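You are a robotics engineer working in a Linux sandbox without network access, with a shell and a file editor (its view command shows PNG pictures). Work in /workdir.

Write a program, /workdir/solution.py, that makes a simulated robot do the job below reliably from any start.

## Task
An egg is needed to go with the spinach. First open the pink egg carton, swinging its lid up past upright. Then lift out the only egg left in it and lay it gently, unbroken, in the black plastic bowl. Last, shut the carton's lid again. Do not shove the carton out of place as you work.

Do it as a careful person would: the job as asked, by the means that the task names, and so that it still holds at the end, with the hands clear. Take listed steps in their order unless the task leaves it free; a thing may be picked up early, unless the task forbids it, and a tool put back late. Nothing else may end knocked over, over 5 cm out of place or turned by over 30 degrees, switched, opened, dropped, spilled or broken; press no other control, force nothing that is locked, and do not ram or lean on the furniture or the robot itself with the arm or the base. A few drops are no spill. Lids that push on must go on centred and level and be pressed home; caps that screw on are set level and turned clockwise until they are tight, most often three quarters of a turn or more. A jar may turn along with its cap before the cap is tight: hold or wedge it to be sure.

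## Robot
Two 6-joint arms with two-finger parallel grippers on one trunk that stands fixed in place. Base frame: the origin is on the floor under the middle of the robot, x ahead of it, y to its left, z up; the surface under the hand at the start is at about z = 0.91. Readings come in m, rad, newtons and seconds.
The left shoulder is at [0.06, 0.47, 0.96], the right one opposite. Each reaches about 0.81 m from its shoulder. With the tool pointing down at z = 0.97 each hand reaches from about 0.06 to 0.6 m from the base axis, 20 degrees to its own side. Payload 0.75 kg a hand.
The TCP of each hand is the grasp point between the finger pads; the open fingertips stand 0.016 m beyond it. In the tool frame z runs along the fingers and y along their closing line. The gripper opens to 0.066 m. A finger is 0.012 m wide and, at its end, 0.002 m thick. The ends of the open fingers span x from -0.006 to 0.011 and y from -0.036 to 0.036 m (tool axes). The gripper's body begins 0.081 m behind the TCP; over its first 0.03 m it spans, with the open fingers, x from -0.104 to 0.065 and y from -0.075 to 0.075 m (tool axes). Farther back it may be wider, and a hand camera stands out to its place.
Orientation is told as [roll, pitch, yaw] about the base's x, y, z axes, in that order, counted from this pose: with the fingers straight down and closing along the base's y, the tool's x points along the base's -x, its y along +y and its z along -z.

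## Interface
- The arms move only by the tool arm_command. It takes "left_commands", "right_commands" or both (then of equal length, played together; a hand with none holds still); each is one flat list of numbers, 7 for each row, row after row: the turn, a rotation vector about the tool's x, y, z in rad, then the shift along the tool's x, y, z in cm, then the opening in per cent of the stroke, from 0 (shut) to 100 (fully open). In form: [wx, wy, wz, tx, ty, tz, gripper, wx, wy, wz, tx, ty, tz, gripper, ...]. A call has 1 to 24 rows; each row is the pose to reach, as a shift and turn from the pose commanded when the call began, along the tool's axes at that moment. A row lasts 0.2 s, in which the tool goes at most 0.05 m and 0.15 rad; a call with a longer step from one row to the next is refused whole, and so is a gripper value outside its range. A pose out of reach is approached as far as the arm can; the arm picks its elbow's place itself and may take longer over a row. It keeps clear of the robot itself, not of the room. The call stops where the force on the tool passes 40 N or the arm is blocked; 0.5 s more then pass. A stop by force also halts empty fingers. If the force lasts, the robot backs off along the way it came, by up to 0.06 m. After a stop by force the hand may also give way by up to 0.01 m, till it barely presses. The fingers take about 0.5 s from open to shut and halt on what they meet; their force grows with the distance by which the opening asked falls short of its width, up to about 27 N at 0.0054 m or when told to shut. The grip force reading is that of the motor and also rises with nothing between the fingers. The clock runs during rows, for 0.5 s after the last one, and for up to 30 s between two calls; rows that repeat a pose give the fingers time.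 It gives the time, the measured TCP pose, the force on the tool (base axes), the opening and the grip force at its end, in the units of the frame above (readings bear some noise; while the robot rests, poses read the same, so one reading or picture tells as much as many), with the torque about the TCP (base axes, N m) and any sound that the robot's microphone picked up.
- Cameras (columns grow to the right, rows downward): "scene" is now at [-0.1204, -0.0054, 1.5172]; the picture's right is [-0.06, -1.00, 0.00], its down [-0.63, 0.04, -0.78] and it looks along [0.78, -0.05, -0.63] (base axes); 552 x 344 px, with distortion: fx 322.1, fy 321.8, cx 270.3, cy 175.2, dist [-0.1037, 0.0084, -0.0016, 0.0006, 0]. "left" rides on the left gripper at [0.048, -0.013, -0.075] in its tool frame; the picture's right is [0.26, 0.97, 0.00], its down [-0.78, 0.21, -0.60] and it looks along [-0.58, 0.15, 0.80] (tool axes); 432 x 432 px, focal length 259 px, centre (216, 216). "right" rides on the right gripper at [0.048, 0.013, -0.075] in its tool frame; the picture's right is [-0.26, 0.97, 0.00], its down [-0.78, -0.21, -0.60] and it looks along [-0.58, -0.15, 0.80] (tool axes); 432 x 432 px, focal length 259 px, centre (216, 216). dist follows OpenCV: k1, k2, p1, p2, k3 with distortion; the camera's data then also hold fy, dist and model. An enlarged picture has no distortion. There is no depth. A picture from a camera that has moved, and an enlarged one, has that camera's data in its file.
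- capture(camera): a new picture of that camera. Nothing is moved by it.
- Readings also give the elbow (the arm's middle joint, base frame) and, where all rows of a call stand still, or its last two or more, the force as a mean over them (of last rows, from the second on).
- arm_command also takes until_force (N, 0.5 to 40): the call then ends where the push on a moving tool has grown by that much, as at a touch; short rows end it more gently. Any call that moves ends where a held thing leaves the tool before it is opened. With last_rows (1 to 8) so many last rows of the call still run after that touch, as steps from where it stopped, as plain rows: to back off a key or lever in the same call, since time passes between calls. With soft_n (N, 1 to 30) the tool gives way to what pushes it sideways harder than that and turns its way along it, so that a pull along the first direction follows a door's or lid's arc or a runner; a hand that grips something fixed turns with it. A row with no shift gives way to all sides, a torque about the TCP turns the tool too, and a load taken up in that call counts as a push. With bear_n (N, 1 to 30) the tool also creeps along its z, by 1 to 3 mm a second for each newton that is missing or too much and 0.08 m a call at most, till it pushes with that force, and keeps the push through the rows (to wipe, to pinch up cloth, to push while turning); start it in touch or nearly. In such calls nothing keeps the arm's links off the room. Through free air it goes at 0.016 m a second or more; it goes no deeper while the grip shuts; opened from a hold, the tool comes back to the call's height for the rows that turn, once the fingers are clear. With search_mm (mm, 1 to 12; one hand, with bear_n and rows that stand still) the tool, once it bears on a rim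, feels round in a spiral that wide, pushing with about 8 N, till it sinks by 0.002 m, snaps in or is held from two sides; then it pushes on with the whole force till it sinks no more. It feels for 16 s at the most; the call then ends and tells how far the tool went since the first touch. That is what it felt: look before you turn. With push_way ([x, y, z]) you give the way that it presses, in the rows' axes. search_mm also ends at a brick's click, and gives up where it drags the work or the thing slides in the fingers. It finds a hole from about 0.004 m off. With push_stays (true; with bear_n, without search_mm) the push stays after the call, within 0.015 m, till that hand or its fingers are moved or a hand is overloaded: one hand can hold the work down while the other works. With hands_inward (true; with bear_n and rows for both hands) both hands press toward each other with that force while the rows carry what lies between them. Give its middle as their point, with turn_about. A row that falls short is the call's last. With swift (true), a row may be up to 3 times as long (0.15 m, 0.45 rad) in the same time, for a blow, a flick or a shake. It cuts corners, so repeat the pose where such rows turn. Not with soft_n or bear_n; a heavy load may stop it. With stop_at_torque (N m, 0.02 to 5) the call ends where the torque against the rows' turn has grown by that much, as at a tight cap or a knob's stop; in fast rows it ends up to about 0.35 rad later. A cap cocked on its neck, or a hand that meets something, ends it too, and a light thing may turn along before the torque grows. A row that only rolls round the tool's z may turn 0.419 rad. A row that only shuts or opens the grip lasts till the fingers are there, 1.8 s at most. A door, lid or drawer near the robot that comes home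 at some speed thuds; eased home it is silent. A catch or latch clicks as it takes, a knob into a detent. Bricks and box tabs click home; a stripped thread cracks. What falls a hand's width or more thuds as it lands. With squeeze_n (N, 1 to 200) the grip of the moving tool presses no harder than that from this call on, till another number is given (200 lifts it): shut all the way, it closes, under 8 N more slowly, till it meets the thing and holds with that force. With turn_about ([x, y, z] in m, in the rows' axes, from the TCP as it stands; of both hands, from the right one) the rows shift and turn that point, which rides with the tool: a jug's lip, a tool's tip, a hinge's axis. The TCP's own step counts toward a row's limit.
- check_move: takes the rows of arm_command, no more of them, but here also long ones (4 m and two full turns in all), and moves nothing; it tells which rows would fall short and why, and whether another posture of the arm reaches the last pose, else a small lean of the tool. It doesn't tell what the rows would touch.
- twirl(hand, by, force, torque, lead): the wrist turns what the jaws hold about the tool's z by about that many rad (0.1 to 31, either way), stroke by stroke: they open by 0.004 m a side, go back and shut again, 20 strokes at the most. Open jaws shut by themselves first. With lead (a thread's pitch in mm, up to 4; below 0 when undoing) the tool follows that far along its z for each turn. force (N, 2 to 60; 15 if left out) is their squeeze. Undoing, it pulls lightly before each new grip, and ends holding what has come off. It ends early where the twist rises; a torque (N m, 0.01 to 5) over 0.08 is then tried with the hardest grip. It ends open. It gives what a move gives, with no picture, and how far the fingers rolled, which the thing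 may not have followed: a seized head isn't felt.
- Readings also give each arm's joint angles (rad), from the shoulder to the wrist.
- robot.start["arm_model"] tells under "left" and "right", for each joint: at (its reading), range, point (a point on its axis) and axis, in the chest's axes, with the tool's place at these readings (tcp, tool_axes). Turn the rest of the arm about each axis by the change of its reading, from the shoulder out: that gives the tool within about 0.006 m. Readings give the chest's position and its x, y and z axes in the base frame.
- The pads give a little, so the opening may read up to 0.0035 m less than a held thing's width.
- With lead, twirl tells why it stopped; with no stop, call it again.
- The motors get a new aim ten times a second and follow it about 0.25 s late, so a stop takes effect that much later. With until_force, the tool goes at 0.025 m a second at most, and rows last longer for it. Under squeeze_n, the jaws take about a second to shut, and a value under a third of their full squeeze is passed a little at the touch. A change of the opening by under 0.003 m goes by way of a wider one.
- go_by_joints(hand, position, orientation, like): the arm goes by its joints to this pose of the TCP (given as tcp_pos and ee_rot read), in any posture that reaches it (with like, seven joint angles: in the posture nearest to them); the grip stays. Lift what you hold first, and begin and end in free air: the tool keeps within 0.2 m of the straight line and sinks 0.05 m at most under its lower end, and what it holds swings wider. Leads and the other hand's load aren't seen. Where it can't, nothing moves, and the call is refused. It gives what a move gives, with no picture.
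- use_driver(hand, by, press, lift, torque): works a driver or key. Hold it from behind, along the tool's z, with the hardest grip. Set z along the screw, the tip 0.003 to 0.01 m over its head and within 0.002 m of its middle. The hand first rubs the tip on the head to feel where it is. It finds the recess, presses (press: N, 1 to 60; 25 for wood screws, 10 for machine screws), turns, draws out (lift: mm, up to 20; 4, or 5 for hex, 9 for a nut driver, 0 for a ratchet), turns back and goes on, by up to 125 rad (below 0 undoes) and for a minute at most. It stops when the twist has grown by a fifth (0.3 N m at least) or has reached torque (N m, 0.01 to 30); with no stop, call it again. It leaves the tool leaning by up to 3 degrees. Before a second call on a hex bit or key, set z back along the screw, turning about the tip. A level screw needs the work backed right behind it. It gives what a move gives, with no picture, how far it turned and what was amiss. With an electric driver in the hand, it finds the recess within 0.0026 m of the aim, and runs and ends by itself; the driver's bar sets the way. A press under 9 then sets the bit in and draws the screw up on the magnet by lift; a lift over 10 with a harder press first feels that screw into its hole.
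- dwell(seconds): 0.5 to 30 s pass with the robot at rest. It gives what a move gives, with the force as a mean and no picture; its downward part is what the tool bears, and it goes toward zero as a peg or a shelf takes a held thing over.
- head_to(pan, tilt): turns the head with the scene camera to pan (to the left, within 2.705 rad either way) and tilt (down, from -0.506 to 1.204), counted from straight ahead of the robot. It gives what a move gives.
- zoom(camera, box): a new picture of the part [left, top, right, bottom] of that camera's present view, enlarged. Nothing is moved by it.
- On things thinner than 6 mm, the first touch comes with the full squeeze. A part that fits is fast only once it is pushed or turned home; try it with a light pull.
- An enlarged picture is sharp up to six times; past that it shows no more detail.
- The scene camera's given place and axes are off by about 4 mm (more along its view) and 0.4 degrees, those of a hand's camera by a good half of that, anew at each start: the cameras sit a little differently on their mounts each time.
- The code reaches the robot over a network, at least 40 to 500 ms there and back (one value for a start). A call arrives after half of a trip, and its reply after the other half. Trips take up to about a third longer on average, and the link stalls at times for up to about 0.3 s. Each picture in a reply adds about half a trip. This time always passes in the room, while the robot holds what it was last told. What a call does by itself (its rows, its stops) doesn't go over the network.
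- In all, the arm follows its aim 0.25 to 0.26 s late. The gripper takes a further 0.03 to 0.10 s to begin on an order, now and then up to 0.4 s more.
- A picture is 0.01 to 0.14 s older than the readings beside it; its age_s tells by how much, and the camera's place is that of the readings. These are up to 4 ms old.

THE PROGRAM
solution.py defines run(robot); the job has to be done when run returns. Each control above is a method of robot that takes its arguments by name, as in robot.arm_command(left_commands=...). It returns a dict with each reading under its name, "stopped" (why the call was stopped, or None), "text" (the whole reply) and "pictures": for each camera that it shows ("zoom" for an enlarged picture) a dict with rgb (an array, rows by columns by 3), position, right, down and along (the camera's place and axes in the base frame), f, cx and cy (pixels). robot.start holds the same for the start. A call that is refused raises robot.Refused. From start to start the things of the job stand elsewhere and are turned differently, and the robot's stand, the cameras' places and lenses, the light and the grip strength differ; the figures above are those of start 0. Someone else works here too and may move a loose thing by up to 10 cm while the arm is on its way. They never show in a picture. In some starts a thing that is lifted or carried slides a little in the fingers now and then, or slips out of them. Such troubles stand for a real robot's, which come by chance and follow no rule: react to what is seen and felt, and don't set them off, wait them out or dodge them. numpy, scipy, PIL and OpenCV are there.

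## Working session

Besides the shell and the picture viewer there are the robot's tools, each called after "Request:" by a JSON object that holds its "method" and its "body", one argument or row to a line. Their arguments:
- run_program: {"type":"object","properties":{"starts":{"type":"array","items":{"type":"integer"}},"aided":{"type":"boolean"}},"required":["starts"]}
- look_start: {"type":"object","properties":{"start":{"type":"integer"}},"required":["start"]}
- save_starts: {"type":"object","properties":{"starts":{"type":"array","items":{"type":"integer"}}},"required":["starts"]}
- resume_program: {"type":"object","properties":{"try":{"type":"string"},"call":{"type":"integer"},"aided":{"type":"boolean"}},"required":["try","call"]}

Start 0 reads:
t: 0.0
left_tcp_pos: [0.3, 0.4696, 1.1572]
left_ee_rot: [0.0, 0.009, 0.002]
left_wrist_force: [0.6, -0.3, 0.5]
left_moment: [0.01, -0.06, 0.0]
left_finger_gap: 0.0663
left_finger_force: 0.1
left_joint angles: [0.002, -0.337, 0.0, 1.587, 0.0, 1.901, 0.003]
left_elbow: [0.0167, 0.471, 1.2641]
right_tcp_pos: [0.2984, -0.192, 1.1562]
right_ee_rot: [-0.009, 0.005, 0.0]
right_wrist_force: [-0.8, -0.3, -1.7]
right_moment: [0.08, -0.07, 0.01]
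right_finger_gap: 0.0661
right_finger_force: 0.0
right_joint angles: [0.862, 0.091, 0.0, 1.131, 0.0, 1.93, 0.86]
right_elbow: [0.1129, -0.405, 1.2527]
chest position: [-0.0001, -0.0, 0.9601]
chest axes: [[1.0, 0.0, 0.0], [0.0, 1.0, 0.0], [0.0, 0.0, 1.0]]
head pan, tilt: [-0.061, 0.679]
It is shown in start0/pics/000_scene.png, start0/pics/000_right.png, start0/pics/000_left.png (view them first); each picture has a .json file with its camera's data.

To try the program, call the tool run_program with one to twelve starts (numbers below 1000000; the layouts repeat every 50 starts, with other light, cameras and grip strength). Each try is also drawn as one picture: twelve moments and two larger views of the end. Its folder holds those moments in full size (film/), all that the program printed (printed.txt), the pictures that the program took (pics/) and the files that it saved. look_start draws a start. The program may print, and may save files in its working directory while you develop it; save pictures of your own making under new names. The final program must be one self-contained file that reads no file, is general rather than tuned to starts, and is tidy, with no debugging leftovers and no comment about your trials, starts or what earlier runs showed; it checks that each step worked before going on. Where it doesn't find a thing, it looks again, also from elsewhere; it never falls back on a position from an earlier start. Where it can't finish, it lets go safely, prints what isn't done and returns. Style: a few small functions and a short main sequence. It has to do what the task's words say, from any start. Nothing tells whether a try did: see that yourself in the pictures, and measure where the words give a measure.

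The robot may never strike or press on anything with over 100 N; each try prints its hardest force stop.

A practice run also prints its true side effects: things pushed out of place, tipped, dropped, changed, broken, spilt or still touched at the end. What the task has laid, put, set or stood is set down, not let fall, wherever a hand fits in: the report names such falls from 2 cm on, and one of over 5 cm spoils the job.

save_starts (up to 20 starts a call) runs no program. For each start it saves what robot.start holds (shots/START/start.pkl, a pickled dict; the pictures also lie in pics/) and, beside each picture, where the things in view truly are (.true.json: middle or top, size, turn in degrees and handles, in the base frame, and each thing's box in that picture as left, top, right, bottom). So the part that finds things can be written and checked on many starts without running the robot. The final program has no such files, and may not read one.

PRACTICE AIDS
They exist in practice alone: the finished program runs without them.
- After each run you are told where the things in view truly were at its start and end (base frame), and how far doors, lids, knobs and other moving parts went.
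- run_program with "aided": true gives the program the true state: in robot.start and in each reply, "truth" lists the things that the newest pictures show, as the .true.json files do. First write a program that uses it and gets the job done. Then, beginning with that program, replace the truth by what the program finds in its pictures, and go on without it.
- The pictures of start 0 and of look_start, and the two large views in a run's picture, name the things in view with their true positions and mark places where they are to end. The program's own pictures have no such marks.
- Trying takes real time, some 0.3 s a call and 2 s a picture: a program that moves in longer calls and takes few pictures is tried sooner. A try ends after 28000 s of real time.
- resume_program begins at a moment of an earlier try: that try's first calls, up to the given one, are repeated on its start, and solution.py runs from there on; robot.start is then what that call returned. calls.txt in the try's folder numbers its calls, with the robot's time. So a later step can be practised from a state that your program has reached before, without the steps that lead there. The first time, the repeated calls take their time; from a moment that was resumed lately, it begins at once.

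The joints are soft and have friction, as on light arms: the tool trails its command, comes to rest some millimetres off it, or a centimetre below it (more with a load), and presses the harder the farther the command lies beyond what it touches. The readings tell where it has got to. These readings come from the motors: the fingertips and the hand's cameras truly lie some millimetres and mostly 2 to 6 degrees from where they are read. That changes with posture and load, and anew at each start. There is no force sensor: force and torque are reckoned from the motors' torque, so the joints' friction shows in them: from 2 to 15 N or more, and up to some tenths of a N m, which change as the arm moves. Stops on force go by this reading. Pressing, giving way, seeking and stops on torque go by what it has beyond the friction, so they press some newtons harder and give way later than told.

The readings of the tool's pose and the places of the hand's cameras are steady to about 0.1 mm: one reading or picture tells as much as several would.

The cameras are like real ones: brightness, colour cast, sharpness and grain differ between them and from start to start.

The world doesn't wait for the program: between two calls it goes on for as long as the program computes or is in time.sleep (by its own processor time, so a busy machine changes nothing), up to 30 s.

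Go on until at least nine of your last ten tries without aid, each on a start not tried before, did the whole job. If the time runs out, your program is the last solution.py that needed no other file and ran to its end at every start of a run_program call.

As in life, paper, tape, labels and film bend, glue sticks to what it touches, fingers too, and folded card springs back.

```bash
cd /workdir; ls -laR . | head -50; cat start0/pics/*.json; nproc; free -g; python3 -c "import cv2, scipy, numpy; print(cv2.__version__, scipy.__version__, numpy.__version__)"; pip list 2>/dev/null
```

```text
.:
total 16
drwxr-xr-x  4 agent agent 4096 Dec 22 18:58 .
drwxr-xr-x 22 root  root  4096 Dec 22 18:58 ..
drwxr-xr-x  2 agent agent 4096 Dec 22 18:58 pics
drwxr-xr-x  3 agent agent 4096 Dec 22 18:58 start0

./pics:
total 8
drwxr-xr-x 2 agent agent 4096 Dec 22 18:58 .
drwxr-xr-x 4 agent agent 4096 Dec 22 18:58 ..

./start0:
total 12
drwxr-xr-x 3 agent agent 4096 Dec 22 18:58 .
drwxr-xr-x 4 agent agent 4096 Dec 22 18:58 ..
drwxr-xr-x 2 agent agent 4096 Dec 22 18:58 pics

./start0/pics:
total 784
drwxr-xr-x 2 agent agent   4096 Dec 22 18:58 .
drwxr-xr-x 3 agent agent   4096 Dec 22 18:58 ..
-rw-r--r-- 1 agent agent    197 Jan  1  1970 000_left.json
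-rw-r--r-- 1 agent agent 239209 Jan  1  1970 000_left.png
-rw-r--r-- 1 agent agent    199 Jan  1  1970 000_right.json
-rw-r--r-- 1 agent agent 271748 Jan  1  1970 000_right.png
-rw-r--r-- 1 agent agent    280 Jan  1  1970 000_scene.json
-rw-r--r-- 1 agent agent 265674 Jan  1  1970 000_scene.png
{"position": [0.2521, 0.4574, 1.2339], "right": [-0.2581, 0.9662, 0.0024], "down": [0.7807, 0.2071, 0.5896], "along": [0.5691, 0.154, -0.8077], "f": 259.3, "cx": 216.0, "cy": 216.0, "age_s": 0.041}{"position": [0.2509, -0.1781, 1.2311], "right": [0.2555, 0.9667, -0.01], "down": [0.7792, -0.1998, 0.5942], "along": [0.5724, -0.1596, -0.8043], "f": 259.3, "cx": 216.0, "cy": 216.0, "age_s": 0.052}{"position": [-0.1204, -0.0054, 1.5172], "right": [-0.0618, -0.9981, 0.0], "down": [-0.6266, 0.0388, -0.7784], "along": [0.7769, -0.0481, -0.6278], "f": 322.1, "cx": 270.3, "cy": 175.2, "fy": 321.8, "dist": [-0.1037, 0.0084, -0.0016, 0.0006, 0], "model": "radial", "age_s": 0.049}2
               total        used        free      shared  buff/cache   available
Mem:               3           0           3           0           0           3
Swap:              0           0           0
4.12.0 1.16.1 2.3.5
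```

View /workdir/start0/pics/000_scene.png

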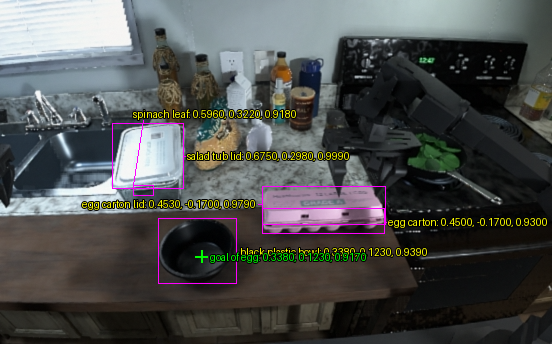

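View /workdir/start0/pics/000_right.png

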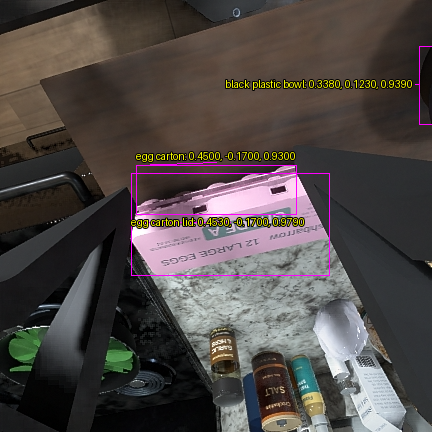

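View /workdir/start0/pics/000_left.png

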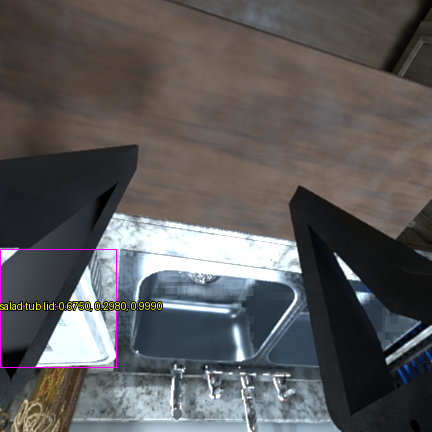

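Request:
{"method": "save_starts", "body": {
  "starts": [0,1,2,3,4,5,6,7,8,9,10,11,12,13,14,15,16,17,18,19]
}}

```text
shots/0: start.pkl, pics/000_scene.true.json, pics/000_right.true.json, pics/000_left.true.json
shots/1: start.pkl, pics/000_scene.true.json, pics/000_right.true.json, pics/000_left.true.json
shots/2: start.pkl, pics/000_scene.true.json, pics/000_right.true.json, pics/000_left.true.json
shots/3: start.pkl, pics/000_scene.true.json, pics/000_right.true.json, pics/000_left.true.json
shots/4: start.pkl, pics/000_scene.true.json, pics/000_right.true.json, pics/000_left.true.json
shots/5: start.pkl, pics/000_scene.true.json, pics/000_right.true.json, pics/000_left.true.json
shots/6: start.pkl, pics/000_scene.true.json, pics/000_right.true.json, pics/000_left.true.json
shots/7: start.pkl, pics/000_scene.true.json, pics/000_right.true.json, pics/000_left.true.json
shots/8: start.pkl, pics/000_scene.true.json, pics/000_right.true.json, pics/000_left.true.json
shots/9: start.pkl, pics/000_scene.true.json, pics/000_right.true.json, pics/000_left.true.json
shots/10: start.pkl, pics/000_scene.true.json, pics/000_right.true.json, pics/000_left.true.json
shots/11: start.pkl, pics/000_scene.true.json, pics/000_right.true.json, pics/000_left.true.json
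shots/12: start.pkl, pics/000_scene.true.json, pics/000_right.true.json, pics/000_left.true.json
shots/13: start.pkl, pics/000_scene.true.json, pics/000_right.true.json, pics/000_left.true.json
shots/14: start.pkl, pics/000_scene.true.json, pics/000_right.true.json, pics/000_left.true.json
shots/15: start.pkl, pics/000_scene.true.json, pics/000_right.true.json, pics/000_left.true.json
shots/16: start.pkl, pics/000_scene.true.json, pics/000_right.true.json, pics/000_left.true.json
shots/17: start.pkl, pics/000_scene.true.json, pics/000_right.true.json, pics/000_left.true.json
shots/18: start.pkl, pics/000_scene.true.json, pics/000_right.true.json, pics/000_left.true.json
shots/19: start.pkl, pics/000_scene.true.json, pics/000_right.true.json, pics/000_left.true.json
```

Request:
{"method": "look_start", "body": {
  "start": 1
}}

```text
t: 0.0
left_tcp_pos: [0.3003, 0.4699, 1.1585]
left_ee_rot: [0.002, 0.007, 0.002]
left_wrist_force: [-0.5, 0.1, 0.2]
left_moment: [-0.05, 0.03, 0.02]
left_finger_gap: 0.0659
left_finger_force: 0.0
left_joint angles: [0.002, -0.337, 0.0, 1.585, -0.002, 1.901, 0.002]
left_elbow: [0.0182, 0.4692, 1.2623]
right_tcp_pos: [0.3003, -0.1884, 1.1563]
right_ee_rot: [-0.007, 0.005, 0.0]
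right_wrist_force: [0.9, 0.0, 1.4]
right_moment: [-0.02, 0.03, 0.01]
right_finger_gap: 0.0661
right_finger_force: 0.0
right_joint angles: [0.864, 0.105, 0.0, 1.112, 0.0, 1.934, 0.864]
right_elbow: [0.1201, -0.4015, 1.2515]
chest position: [-0.0001, -0.0001, 0.9598]
chest axes: [[1.0, 0.0, 0.0], [0.0, 1.0, 0.0], [0.0, 0.0, 1.0]]
head pan, tilt: [-0.302, 0.833]
pictures: runs/002_start1/pics/000_scene.png, runs/002_start1/pics/000_right.png, runs/002_start1/pics/000_left.png
```

```bash
cd /workdir; cat shots/0/pics/000_scene.true.json; echo; cat shots/0/pics/000_right.true.json; echo; python3 -c "
import pickle
d=pickle.load(open('shots/0/start.pkl','rb'))
for k,v in d.items():
    if k=='pictures':
        for c,p in v.items(): print(c,{kk:(vv if kk!='rgb' else vv.shape) for kk,vv in p.items()})
    else: print(k,repr(v))
"
```

```text
{"time_s": 0.0, "things": [{"name": "egg carton lid", "centre": [0.453, -0.17, 0.979], "handles": [[0.4, -0.17, 0.966]], "moves": "turns", "axis": [0.0, 1.0, 0.0], "pivot": [0.503, -0.17, 0.95], "now": 6.8, "shut_open": [0.0, 165.0], "box": [262, 186, 385, 224]}, {"name": "black plastic bowl", "centre": [0.338, 0.123, 0.939], "size": [0.152, 0.148, 0.059], "yaw": -74.0, "tilt": 0, "foot_top_z": [0.91, 0.969], "box": [158, 218, 236, 283]}, {"name": "egg carton", "centre": [0.45, -0.17, 0.93], "size": [0.289, 0.099, 0.04], "yaw": -90.0, "tilt": 0, "foot_top_z": [0.91, 0.95], "box": [262, 208, 384, 233]}, {"name": "spinach leaf", "centre": [0.596, 0.322, 0.918], "size": [0.071, 0.037, 0.009], "yaw": -69.0, "tilt": 6, "foot_top_z": [0.91, 0.927], "box": [133, 185, 153, 195]}, {"name": "salad tub lid", "centre": [0.675, 0.298, 0.999], "size": [0.3, 0.18, 0.008], "yaw": 11.0, "tilt": 0, "foot_top_z": [0.995, 1.003], "box": [112, 123, 183, 188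]}]}
{"time_s": 0.0, "things": [{"name": "egg carton lid", "centre": [0.453, -0.17, 0.979], "handles": [[0.4, -0.17, 0.966]], "moves": "turns", "axis": [0.0, 1.0, 0.0], "pivot": [0.503, -0.17, 0.95], "now": 6.8, "shut_open": [0.0, 165.0], "box": [131, 173, 329, 275]}, {"name": "black plastic bowl", "centre": [0.338, 0.123, 0.939], "size": [0.152, 0.148, 0.059], "yaw": -74.0, "tilt": 0, "foot_top_z": [0.91, 0.969], "box": [419, 46, 432, 124]}, {"name": "egg carton", "centre": [0.45, -0.17, 0.93], "size": [0.289, 0.099, 0.04], "yaw": -90.0, "tilt": 0, "foot_top_z": [0.91, 0.95], "box": [136, 165, 296, 214]}, {"name": "spinach leaf", "centre": [0.596, 0.322, 0.918], "size": [0.071, 0.037, 0.009], "yaw": -69.0, "tilt": 6, "foot_top_z": [0.91, 0.927]}, {"name": "salad tub lid", "centre": [0.675, 0.298, 0.999], "size": [0.3, 0.18, 0.008], "yaw": 11.0, "tilt": 0, "foot_top_z": [0.995, 1.003]}]}
stopped None
text 't: 0.0\nleft_tcp_pos: [0.3, 0.4696, 1.1572]\nleft_ee_rot: [0.0, 0.009, 0.002]\nleft_wrist_force: [0.6, -0.3, 0.5]\nleft_moment: [0.01, -0.06, 0.0]\nleft_finger_gap: 0.0663\nleft_finger_force: 0.1\nleft_joint angles: [0.002, -0.337, 0.0, 1.587, 0.0, 1.901, 0.003]\nleft_elbow: [0.0167, 0.471, 1.2641]\nright_tcp_pos: [0.2984, -0.192, 1.1562]\nright_ee_rot: [-0.009, 0.005, 0.0]\nright_wrist_force: [-0.8, -0.3, -1.7]\nright_moment: [0.08, -0.07, 0.01]\nright_finger_gap: 0.0661\nright_finger_force: 0.0\nright_joint angles: [0.862, 0.091, 0.0, 1.131, 0.0, 1.93, 0.86]\nright_elbow: [0.1129, -0.405, 1.2527]\nchest position: [-0.0001, -0.0, 0.9601]\nchest axes: [[1.0, 0.0, 0.0], [0.0, 1.0, 0.0], [0.0, 0.0, 1.0]]\nhead pan, tilt: [-0.061, 0.679]'
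t 0.0
left_tcp_pos [0.3, 0.4696, 1.1572]
left_ee_rot [0.0, 0.009, 0.002]
left_wrist_force [0.6, -0.3, 0.5]
left_moment [0.01, -0.06, 0.0]
left_finger_gap 0.0663
left_finger_force 0.1
left_joint angles [0.002, -0.337, 0.0, 1.587, 0.0, 1.901, 0.003]
left_elbow [0.0167, 0.471, 1.2641]
right_tcp_pos [0.2984, -0.192, 1.1562]
right_ee_rot [-0.009, 0.005, 0.0]
right_wrist_force [-0.8, -0.3, -1.7]
right_moment [0.08, -0.07, 0.01]
right_finger_gap 0.0661
right_finger_force 0.0
right_joint angles [0.862, 0.091, 0.0, 1.131, 0.0, 1.93, 0.86]
right_elbow [0.1129, -0.405, 1.2527]
chest position [-0.0001, -0.0, 0.9601]
chest axes [[1.0, 0.0, 0.0], [0.0, 1.0, 0.0], [0.0, 0.0, 1.0]]
head pan, tilt [-0.061, 0.679]
scene {'position': array([-0.1204, -0.0054,  1.5172]), 'right': array([-0.0618, -0.9981,  0.    ]), 'down': array([-0.6266,  0.0388, -0.7784]), 'along': array([ 0.7769, -0.0481, -0.6278]), 'f': 322.1, 'cx': 270.3, 'cy': 175.2, 'fy': 321.8, 'dist': array([-0.1037,  0.0084, -0.0016,  0.0006,  0.    ]), 'model': 'radial', 'age_s': 0.049, 'rgb': (344, 552, 3)}
right {'position': array([ 0.2509, -0.1781,  1.2311]), 'right': array([ 0.2555,  0.9667, -0.01  ]), 'down': array([ 0.7792, -0.1998,  0.5942]), 'along': array([ 0.5724, -0.1596, -0.8043]), 'f': 259.3, 'cx': 216.0, 'cy': 216.0, 'age_s': 0.052, 'rgb': (432, 432, 3)}
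left {'position': array([0.2521, 0.4574, 1.2339]), 'right': array([-0.2581,  0.9662,  0.0024]), 'down': array([0.7807, 0.2071, 0.5896]), 'along': array([ 0.5691,  0.154 , -0.8077]), 'f': 259.3, 'cx': 216.0, 'cy': 216.0, 'age_s': 0.041, 'rgb': (432, 432, 3)}
arm_model {'left': {'at': [0.00227, -0.33615, 0.0, 1.5872, -0.0007, 1.90066, 0.00314], 'range': [[-3.05433, 3.05433], [-1.81514, 1.22173], [0.0, 0.0], [0.03491, 3.10669], [-3.05433, 3.05433], [-1.8326, 2.19911], [-3.05433, 3.05433]], 'point': [[0.06, 0.47, -0.0481], [0.06, 0.47, 0.0], [0.06, 0.47, 0.0], [0.0173, 0.4701, 0.3029], [0.2071, 0.4697, 0.3657], [0.302, 0.4695, 0.3972], [0.301, 0.4695, 0.2924]], 'axis': [[0.0, 0.0, -1.0], [0.0022, 1.0, 0.0], [0.0, 0.0, 0.0], [0.0022, 1.0, 0.0], [-0.9493, 0.0021, -0.3144], [0.002, 1.0, 0.0006], [0.0101, -0.0006, 0.9999]], 'slides': [False, False, False, False, False, False, False], 'tcp': [0.3001, 0.4696, 0.1974], 'tool_axes': [[-1.0, -0.002, 0.0093], [-0.002, 1.0, 0.0006], [-0.0093, 0.0006, -1.0]]}, 'right': {'at': [0.86254, 0.09041, 0.0, 1.13167, -0.00052, 1.93033, 0.86132], 'range': [[-3.05433, 3.05433], [-1.81514, 1.22173], [0.0, 0.0], [0.03491, 3.10669], [-3.05433, 3.05433], [-1.8326, 2.19911], [-3.05433, 3.05433]], 'point': [[0.06, -0.47, -0.048], [0.06, -0.47, 0.0], [0.06, -0.47, 0.0], [0.1162, -0.4044, 0.2934], [0.2384, -0.2616, 0.3618], [0.2996, -0.1902, 0.3959], [0.2989, -0.1911, 0.2912]], 'axis': [[0.0, 0.0, 1.0], [-0.7596, 0.6504, 0.0], [0.0, 0.0, 0.0], [-0.7596, 0.6504, 0.0], [0.6113, 0.7138, 0.3418], [-0.7594, 0.6506, -0.0005], [-0.0066, -0.0085, -0.9999]], 'slides': [False, False, False, False, False, False, False], 'tcp': [0.2983, -0.1919, 0.1962], 'tool_axes': [[-1.0, -0.0004, 0.0058], [-0.0004, 1.0, -0.0085], [-0.0058, -0.0085, -0.9999]]}}
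```

```bash
cd /workdir; mkdir -p dev; cat > dev/montage.py <<'E'
import pickle,sys,numpy as np,cv2
def mont(ims,cols):
    h=max(i.shape[0] for i in ims); w=max(i.shape[1] for i in ims)
    rows=(len(ims)+cols-1)//cols
    M=np.zeros((rows*h,cols*w,3),np.uint8)
    for k,i in enumerate(ims):
        M[k//cols*h:k//cols*h+i.shape[0],k%cols*w:k%cols*w+i.shape[1]]=i
    return M
if __name__=='__main__':
    cam=sys.argv[1]; a,b=int(sys.argv[2]),int(sys.argv[3])
    ims=[]
    for s in range(a,b):
        d=pickle.load(open(f'shots/{s}/start.pkl','rb'))
        im=d['pictures'][cam]['rgb'][:,:,::-1].copy()
        cv2.putText(im,str(s),(5,25),0,0.8,(0,255,255),2)
        ims.append(im)
    cv2.imwrite('dev/m.png',mont(ims,3 if cam=='scene' else 4))
E
python3 dev/montage.py scene 0 12
```

```text
(no output)
```

View /workdir/dev/m.png

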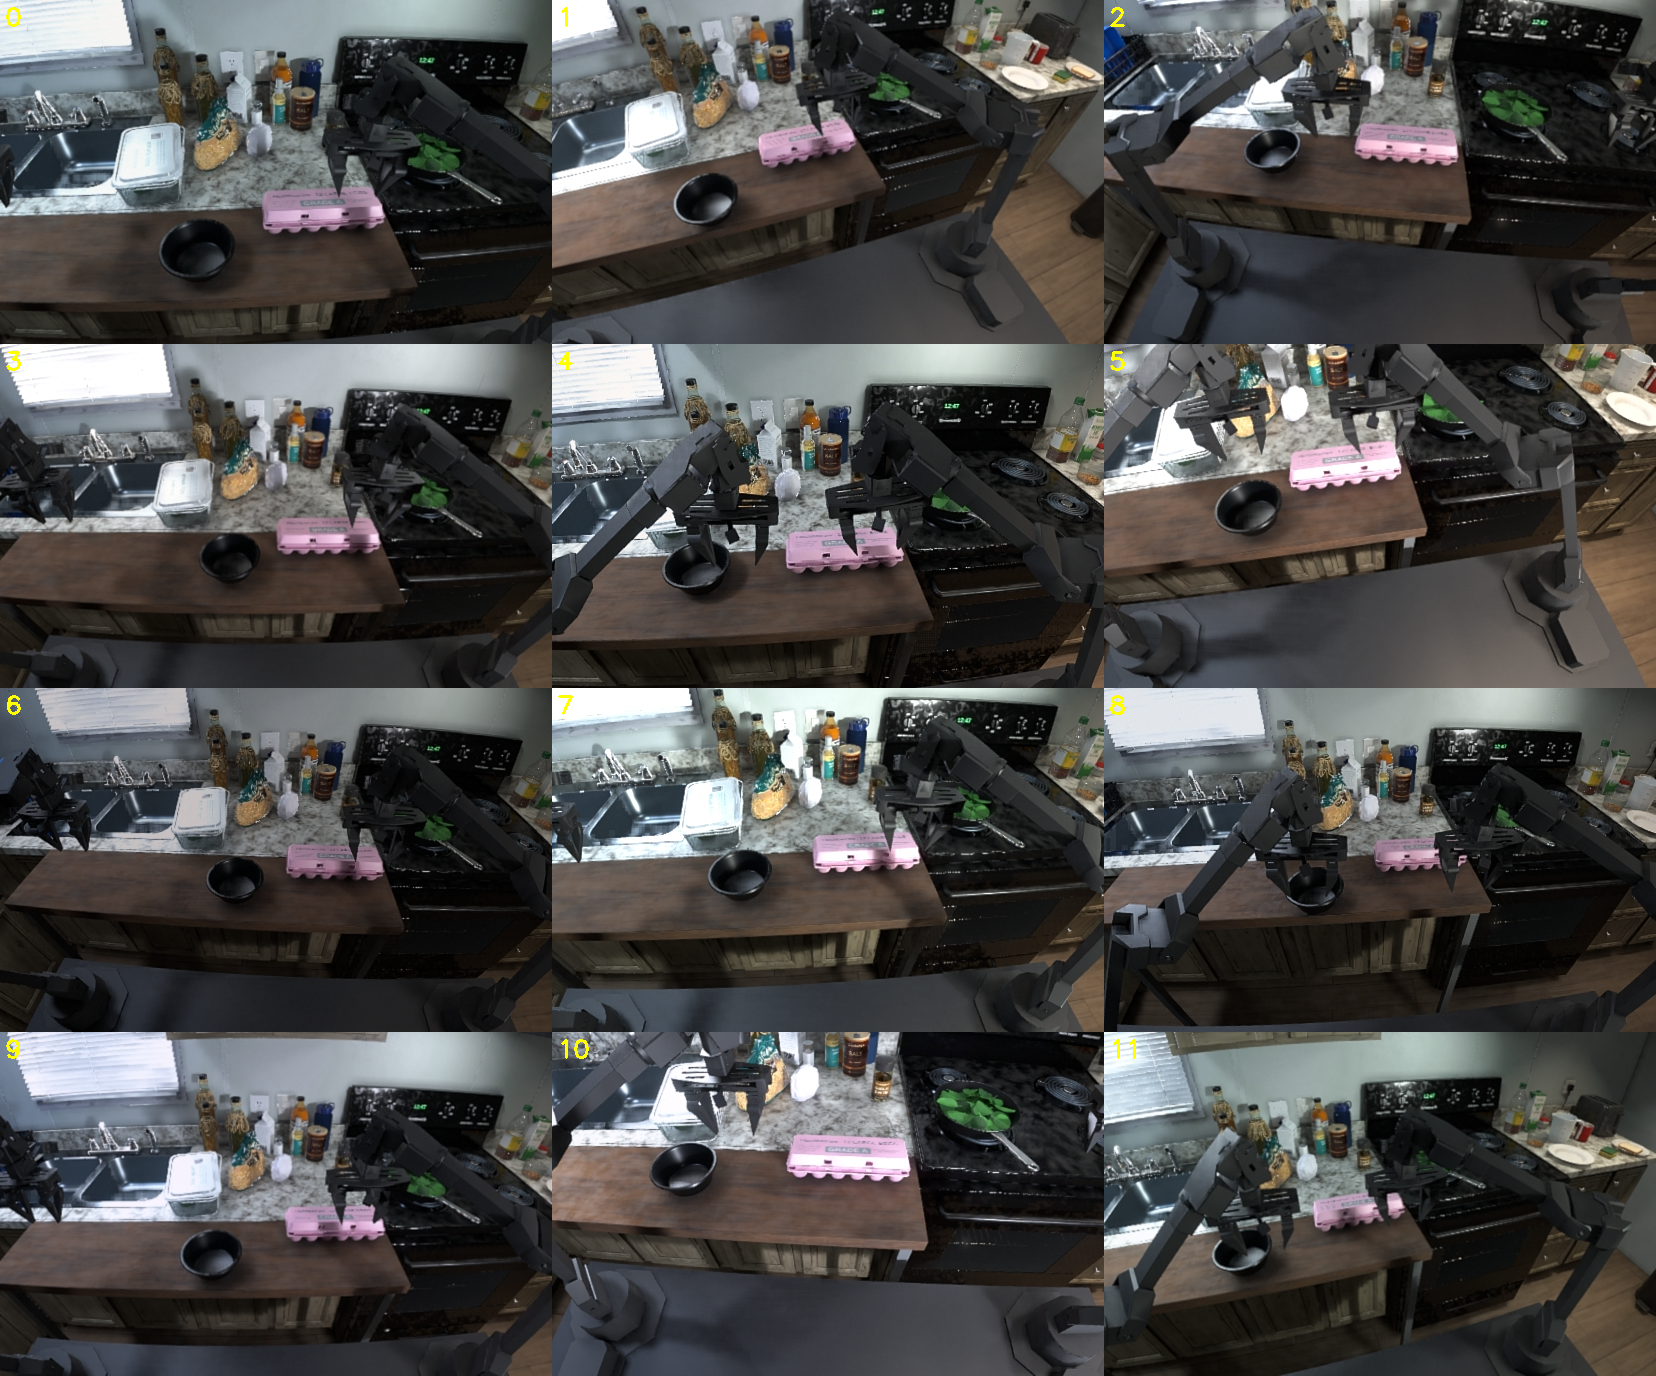

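```bash
cd /workdir; python3 -c "
import pickle,json,numpy as np
for s in range(20):
    d=pickle.load(open(f'shots/{s}/start.pkl','rb'))
    T={}
    for c in ['scene','right','left']:
        for t in json.load(open(f'shots/{s}/pics/000_{c}.true.json'))['things']: T[t['name']]=t
    c=T['egg carton'];l=T['egg carton lid'];b=T['black plastic bowl']
    print(s,'carton',c['centre'],c['yaw'],c['size'],c['foot_top_z'],'lid',l['now'],l['handles'],l['pivot'],'bowl',b['centre'],b['size'])
    print('     L',d['left_tcp_pos'],d['left_ee_rot'],'R',d['right_tcp_pos'],d['right_ee_rot'],d['chest position'],d['pictures']['scene']['position'],d['pictures']['scene']['f'],d['head pan, tilt'],[k for k in T if k not in ('egg carton','egg carton lid','black plastic bowl')])
"
```

```text
0 carton [0.45, -0.17, 0.93] -90.0 [0.289, 0.099, 0.04] [0.91, 0.95] lid 6.8 [[0.4, -0.17, 0.966]] [0.503, -0.17, 0.95] bowl [0.338, 0.123, 0.939] [0.152, 0.148, 0.059]
     L [0.3, 0.4696, 1.1572] [0.0, 0.009, 0.002] R [0.2984, -0.192, 1.1562] [-0.009, 0.005, 0.0] [-0.0001, -0.0, 0.9601] [-0.1204 -0.0054  1.5172] 322.1 [-0.061, 0.679] ['spinach leaf', 'salad tub lid']
1 carton [0.5, -0.17, 0.93] -90.0 [0.289, 0.099, 0.04] [0.91, 0.95] lid 6.8 [[0.45, -0.17, 0.966]] [0.553, -0.17, 0.95] bowl [0.358, 0.136, 0.939] [0.152, 0.148, 0.059]
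     L [0.3003, 0.4699, 1.1585] [0.002, 0.007, 0.002] R [0.3003, -0.1884, 1.1563] [-0.007, 0.005, 0.0] [-0.0001, -0.0001, 0.9598] [-0.1307 -0.0238  1.5044] 270.7 [-0.302, 0.833] ['spinach leaf']
2 carton [0.45, -0.02, 0.93] -90.0 [0.289, 0.099, 0.04] [0.91, 0.95] lid 6.8 [[0.4, -0.02, 0.966]] [0.503, -0.02, 0.95] bowl [0.379, 0.365, 0.939] [0.152, 0.148, 0.059]
     L [0.2556, 0.1381, 1.1559] [0.009, 0.005, 0.0] R [0.3005, -0.4698, 1.1585] [0.0, 0.005, -0.002] [0.0, -0.0, 0.9599] [-0.1299  0.0089  1.5009] 267.8 [0.115, 0.876] ['spinach leaf']
3 carton [0.45, -0.17, 0.93] -90.0 [0.289, 0.099, 0.04] [0.91, 0.95] lid 6.8 [[0.4, -0.17, 0.966]] [0.503, -0.17, 0.95] bowl [0.363, 0.105, 0.939] [0.152, 0.148, 0.059]
     L [0.3002, 0.4705, 1.1578] [0.0, 0.007, 0.0] R [0.2905, -0.2034, 1.1564] [-0.011, 0.003, 0.0] [-0.0001, -0.0001, 0.9599] [-1.2150e-01 -4.0000e-04  1.5144e+00] 271.9 [-0.003, 0.71] ['spinach leaf', 'salad tub lid']
4 carton [0.5, -0.12, 0.93] -90.0 [0.289, 0.099, 0.04] [0.91, 0.95] lid 6.8 [[0.45, -0.12, 0.966]] [0.553, -0.12, 0.95] bowl [0.463, 0.244, 0.939] [0.152, 0.148, 0.059]
     L [0.2756, 0.0916, 1.1557] [0.009, 0.005, -0.002] R [0.2586, -0.1319, 1.1799] [-0.009, 0.007, 0.002] [0.0, -0.0001, 0.96] [-0.1193 -0.0084  1.5203] 325.6 [-0.096, 0.642] []
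5 carton [0.45, -0.02, 0.93] -90.0 [0.289, 0.099, 0.04] [0.91, 0.95] lid 6.8 [[0.4, -0.02, 0.966]] [0.503, -0.02, 0.95] bowl [0.339, 0.225, 0.939] [0.152, 0.148, 0.059]
     L [0.3103, 0.1717, 1.1558] [0.007, 0.005, -0.002] R [0.2787, -0.0815, 1.1549] [-0.012, 0.005, 0.002] [0.0, -0.0001, 0.96] [-0.1341 -0.0119  1.4959] 290.3 [-0.162, 0.942] ['egg', 'spinach leaf']
6 carton [0.5, -0.17, 0.93] -90.0 [0.289, 0.099, 0.04] [0.91, 0.95] lid 6.8 [[0.45, -0.17, 0.966]] [0.553, -0.17, 0.95] bowl [0.404, 0.124, 0.939] [0.152, 0.148, 0.059]
     L [0.3, 0.4704, 1.1579] [0.0, 0.009, -0.001] R [0.2982, -0.1919, 1.1566] [-0.009, 0.005, 0.0] [0.0001, 0.0001, 0.9601] [-0.1235  0.0038  1.5108] 267.1 [0.044, 0.754] ['spinach leaf']
7 carton [0.5, -0.17, 0.93] -90.0 [0.289, 0.099, 0.04] [0.91, 0.95] lid 6.8 [[0.45, -0.17, 0.966]] [0.553, -0.17, 0.95] bowl [0.429, 0.169, 0.939] [0.152, 0.148, 0.059]
     L [0.3002, 0.47, 1.1587] [0.0, 0.003, 0.003] R [0.2952, -0.1967, 1.1567] [-0.007, 0.005, 0.002] [-0.0, -0.0, 0.9599] [-0.1238 -0.005   1.5103] 297.7 [-0.061, 0.759] ['spinach leaf']
8 carton [0.65, -0.22, 0.93] -90.0 [0.289, 0.099, 0.04] [0.91, 0.95] lid 6.8 [[0.6, -0.22, 0.966]] [0.703, -0.22, 0.95] bowl [0.5, 0.108, 0.939] [0.152, 0.148, 0.059]
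     L [0.2807, 0.0749, 1.1552] [0.007, 0.002, -0.002] R [0.2771, -0.221, 1.1562] [-0.009, 0.004, 0.002] [-0.0001, 0.0002, 0.9599] [-0.12   -0.0073  1.5187] 295.2 [-0.086, 0.661] []
9 carton [0.5, -0.22, 0.93] -90.0 [0.289, 0.099, 0.04] [0.91, 0.95] lid 6.8 [[0.45, -0.22, 0.966]] [0.553, -0.22, 0.95] bowl [0.375, 0.136, 0.939] [0.152, 0.148, 0.059]
     L [0.3005, 0.4701, 1.158] [-0.002, 0.007, -0.002] R [0.2936, -0.1995, 1.156] [-0.007, 0.005, 0.0] [0.0, -0.0001, 0.9601] [-0.1204 -0.0022  1.5172] 273.3 [-0.026, 0.679] []
10 carton [0.45, -0.02, 0.93] -90.0 [0.289, 0.099, 0.04] [0.91, 0.95] lid 6.8 [[0.4, -0.02, 0.966]] [0.503, -0.02, 0.95] bowl [0.388, 0.377, 0.939] [0.152, 0.148, 0.059]
     L [0.3021, 0.1864, 1.1556] [0.009, 0.007, 0.0] R [0.3007, -0.4701, 1.158] [-0.002, 0.007, -0.003] [0.0, 0.0, 0.9601] [-0.1308  0.0054  1.4991] 320.2 [0.072, 0.899] ['spinach leaf']
11 carton [0.6, -0.17, 0.93] -90.0 [0.289, 0.099, 0.04] [0.91, 0.95] lid 6.8 [[0.55, -0.17, 0.966]] [0.653, -0.17, 0.95] bowl [0.49, 0.187, 0.939] [0.152, 0.148, 0.059]
     L [0.2814, 0.073, 1.1542] [0.007, 0.004, -0.002] R [0.2885, -0.2053, 1.1562] [-0.007, 0.007, 0.002] [-0.0, 0.0001, 0.9598] [-0.1226 -0.0238  1.5196] 278.5 [-0.276, 0.651] []
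12 carton [0.5, -0.12, 0.93] -90.0 [0.289, 0.099, 0.04] [0.91, 0.95] lid 6.8 [[0.45, -0.12, 0.966]] [0.553, -0.12, 0.95] bowl [0.506, 0.139, 0.939] [0.152, 0.148, 0.059]
     L [0.2807, 0.0751, 1.154] [0.012, 0.009, -0.002] R [0.2631, -0.1204, 1.1551] [-0.009, 0.009, 0.0] [0.0001, -0.0, 0.9601] [-0.1181 -0.0024  1.5226] 290.9 [-0.026, 0.616] []Traceback (most recent call last):
  File "<string>", line 8, in <module>
    c=T['egg carton'];l=T['egg carton lid'];b=T['black plastic bowl']
      ~^^^^^^^^^^^^^^
KeyError: 'egg carton'
```

```bash
cd /workdir; python3 dev/montage.py right 0 12
```

```text
(no output)
```

View /workdir/dev/m.png

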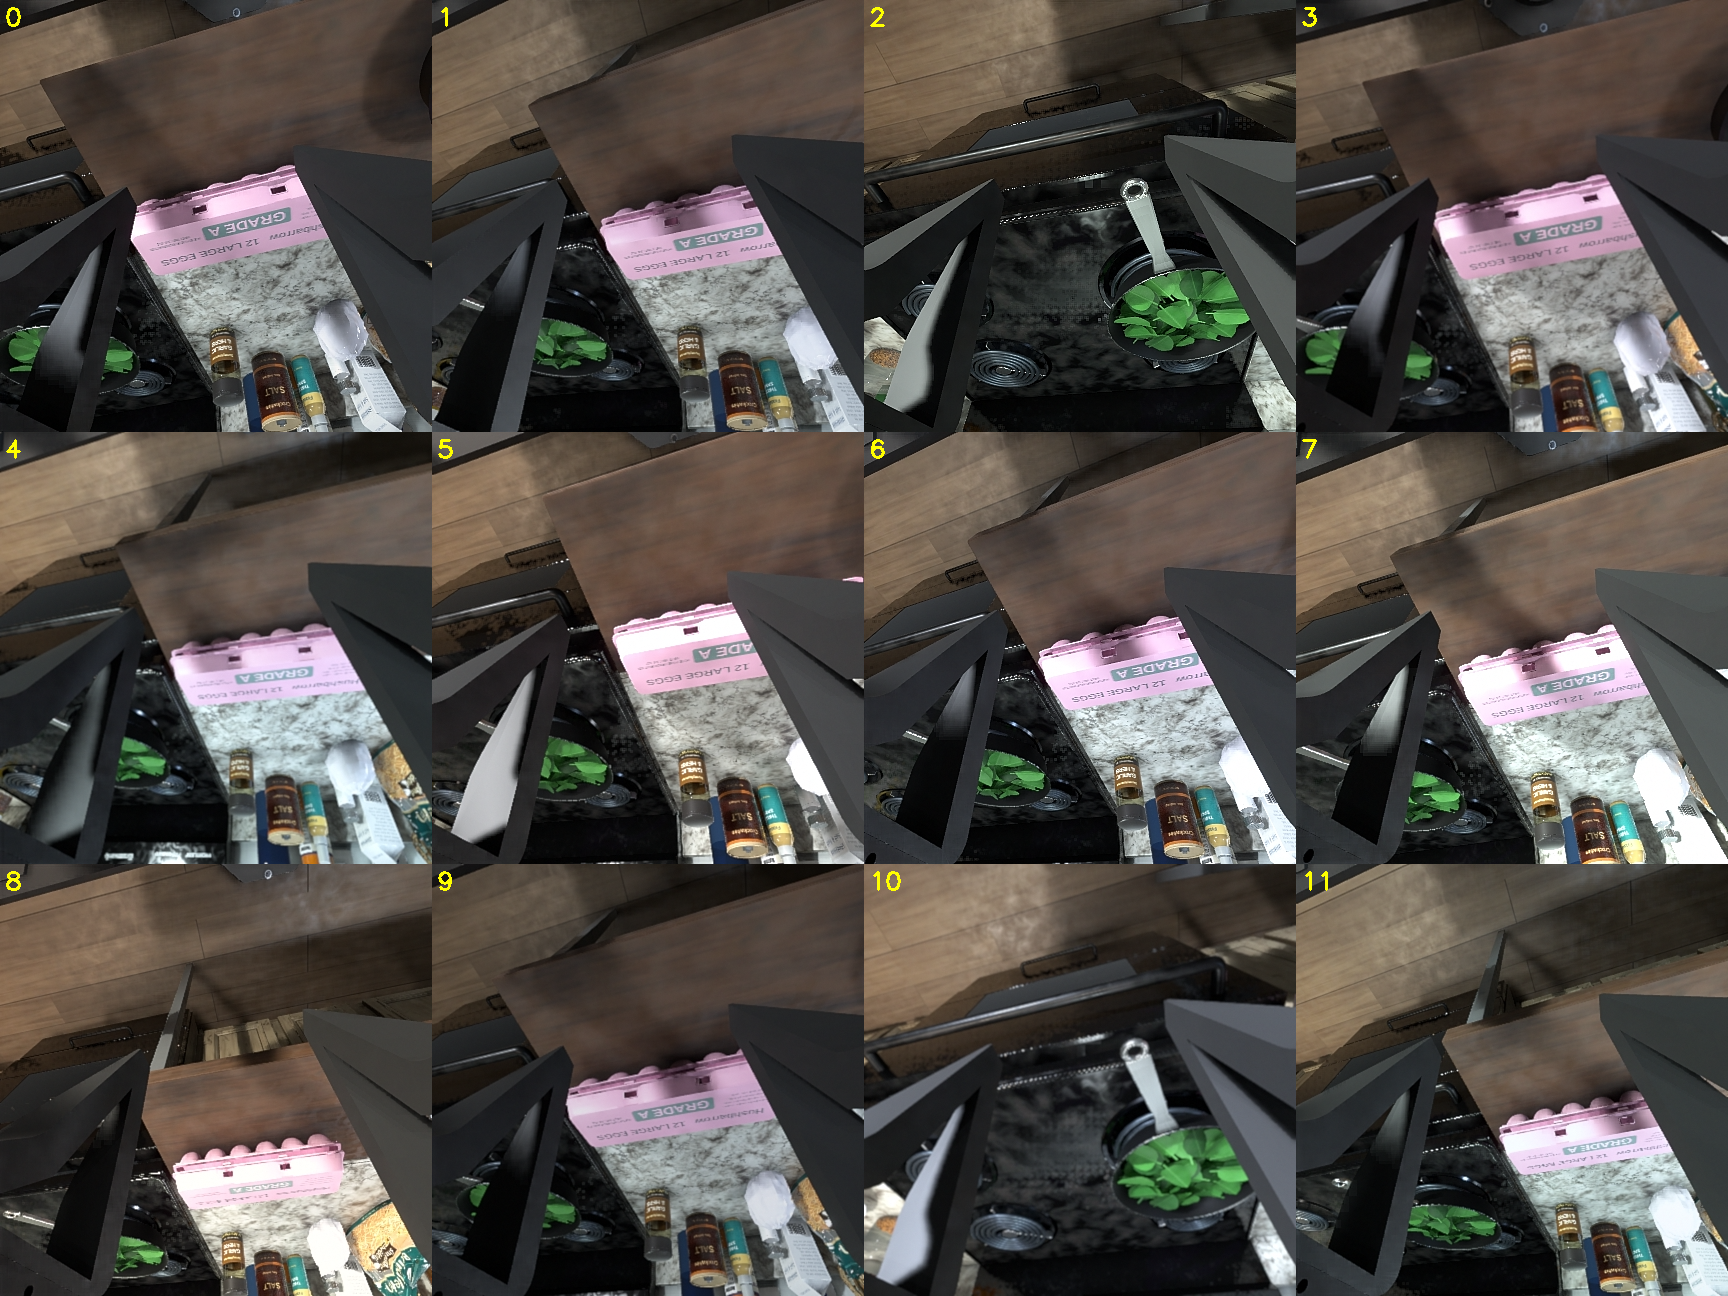

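```bash
cd /workdir; cat > dev/tab.py <<'E'
import pickle,json,numpy as np,sys
for s in range(int(sys.argv[1]),int(sys.argv[2])):
    d=pickle.load(open(f'shots/{s}/start.pkl','rb'))
    T={}
    for c in ['scene','right','left']:
        for t in json.load(open(f'shots/{s}/pics/000_{c}.true.json'))['things']: T[t['name']]=t
    c=T.get('egg carton',{});l=T.get('egg carton lid',{});b=T.get('black plastic bowl',{})
    print(s,'carton',c.get('centre'),c.get('yaw'),'lid',l.get('now'),l.get('pivot'),'bowl',b.get('centre'),'L',d['left_tcp_pos'],'R',d['right_tcp_pos'],d['head pan, tilt'], T.get('egg',''))
E
python3 dev/tab.py 0 20; python3 dev/montage.py scene 12 20
```

```text
0 carton [0.45, -0.17, 0.93] -90.0 lid 6.8 [0.503, -0.17, 0.95] bowl [0.338, 0.123, 0.939] L [0.3, 0.4696, 1.1572] R [0.2984, -0.192, 1.1562] [-0.061, 0.679] 
1 carton [0.5, -0.17, 0.93] -90.0 lid 6.8 [0.553, -0.17, 0.95] bowl [0.358, 0.136, 0.939] L [0.3003, 0.4699, 1.1585] R [0.3003, -0.1884, 1.1563] [-0.302, 0.833] 
2 carton [0.45, -0.02, 0.93] -90.0 lid 6.8 [0.503, -0.02, 0.95] bowl [0.379, 0.365, 0.939] L [0.2556, 0.1381, 1.1559] R [0.3005, -0.4698, 1.1585] [0.115, 0.876] 
3 carton [0.45, -0.17, 0.93] -90.0 lid 6.8 [0.503, -0.17, 0.95] bowl [0.363, 0.105, 0.939] L [0.3002, 0.4705, 1.1578] R [0.2905, -0.2034, 1.1564] [-0.003, 0.71] 
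4 carton [0.5, -0.12, 0.93] -90.0 lid 6.8 [0.553, -0.12, 0.95] bowl [0.463, 0.244, 0.939] L [0.2756, 0.0916, 1.1557] R [0.2586, -0.1319, 1.1799] [-0.096, 0.642] 
5 carton [0.45, -0.02, 0.93] -90.0 lid 6.8 [0.503, -0.02, 0.95] bowl [0.339, 0.225, 0.939] L [0.3103, 0.1717, 1.1558] R [0.2787, -0.0815, 1.1549] [-0.162, 0.942] {'name': 'egg', 'centre': [0.426, 0.004, 0.945], 'size': [0.042, 0.042, 0.056], 'yaw': -140.0, 'tilt': 1, 'foot_top_z': [0.916, 0.973], 'box': [38, 114, 59, 139]}
6 carton [0.5, -0.17, 0.93] -90.0 lid 6.8 [0.553, -0.17, 0.95] bowl [0.404, 0.124, 0.939] L [0.3, 0.4704, 1.1579] R [0.2982, -0.1919, 1.1566] [0.044, 0.754] 
7 carton [0.5, -0.17, 0.93] -90.0 lid 6.8 [0.553, -0.17, 0.95] bowl [0.429, 0.169, 0.939] L [0.3002, 0.47, 1.1587] R [0.2952, -0.1967, 1.1567] [-0.061, 0.759] 
8 carton [0.65, -0.22, 0.93] -90.0 lid 6.8 [0.703, -0.22, 0.95] bowl [0.5, 0.108, 0.939] L [0.2807, 0.0749, 1.1552] R [0.2771, -0.221, 1.1562] [-0.086, 0.661] 
9 carton [0.5, -0.22, 0.93] -90.0 lid 6.8 [0.553, -0.22, 0.95] bowl [0.375, 0.136, 0.939] L [0.3005, 0.4701, 1.158] R [0.2936, -0.1995, 1.156] [-0.026, 0.679] 
10 carton [0.45, -0.02, 0.93] -90.0 lid 6.8 [0.503, -0.02, 0.95] bowl [0.388, 0.377, 0.939] L [0.3021, 0.1864, 1.1556] R [0.3007, -0.4701, 1.158] [0.072, 0.899] 
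11 carton [0.6, -0.17, 0.93] -90.0 lid 6.8 [0.653, -0.17, 0.95] bowl [0.49, 0.187, 0.939] L [0.2814, 0.073, 1.1542] R [0.2885, -0.2053, 1.1562] [-0.276, 0.651] 
12 carton [0.5, -0.12, 0.93] -90.0 lid 6.8 [0.553, -0.12, 0.95] bowl [0.506, 0.139, 0.939] L [0.2807, 0.0751, 1.154] R [0.2631, -0.1204, 1.1551] [-0.026, 0.616] 
13 carton None None lid 6.8 [0.653, -0.17, 0.95] bowl [0.539, 0.202, 0.939] L [0.2769, 0.0873, 1.1546] R [0.2319, -0.6775, 1.1481] [-0.145, 0.703] 
14 carton [0.6, -0.17, 0.93] -90.0 lid 6.8 [0.653, -0.17, 0.95] bowl [0.488, 0.216, 0.939] L [0.2714, 0.1046, 1.1553] R [0.288, -0.2065, 1.1563] [0.017, 0.663] 
15 carton [0.5, -0.22, 0.93] -90.0 lid 6.8 [0.553, -0.22, 0.95] bowl [0.397, 0.172, 0.939] L [0.3003, 0.4703, 1.1576] R [0.2773, -0.2206, 1.1566] [-0.024, 0.815] 
16 carton [0.45, -0.17, 0.93] -90.0 lid 6.8 [0.503, -0.17, 0.95] bowl [0.339, 0.1, 0.939] L [0.3003, 0.4704, 1.1587] R [0.2908, -0.2032, 1.1563] [-0.122, 0.796] 
17 carton [0.6, -0.17, 0.93] -90.0 lid 6.8 [0.653, -0.17, 0.95] bowl [0.532, 0.157, 0.939] L [0.2781, 0.0833, 1.1549] R [0.2869, -0.2085, 1.156] [-0.281, 0.679] 
18 carton [0.45, -0.02, 0.93] -90.0 lid 6.8 [0.503, -0.02, 0.95] bowl [0.336, 0.237, 0.939] L [0.3013, 0.1879, 1.1556] R [0.2705, -0.1058, 1.1545] [0.035, 0.742] 
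19 carton [0.5, -0.17, 0.93] -90.0 lid 6.8 [0.553, -0.17, 0.95] bowl [0.376, 0.101, 0.939] L [0.3005, 0.4696, 1.1582] R [0.2765, -0.2211, 1.1566] [-0.082, 0.778] 
```

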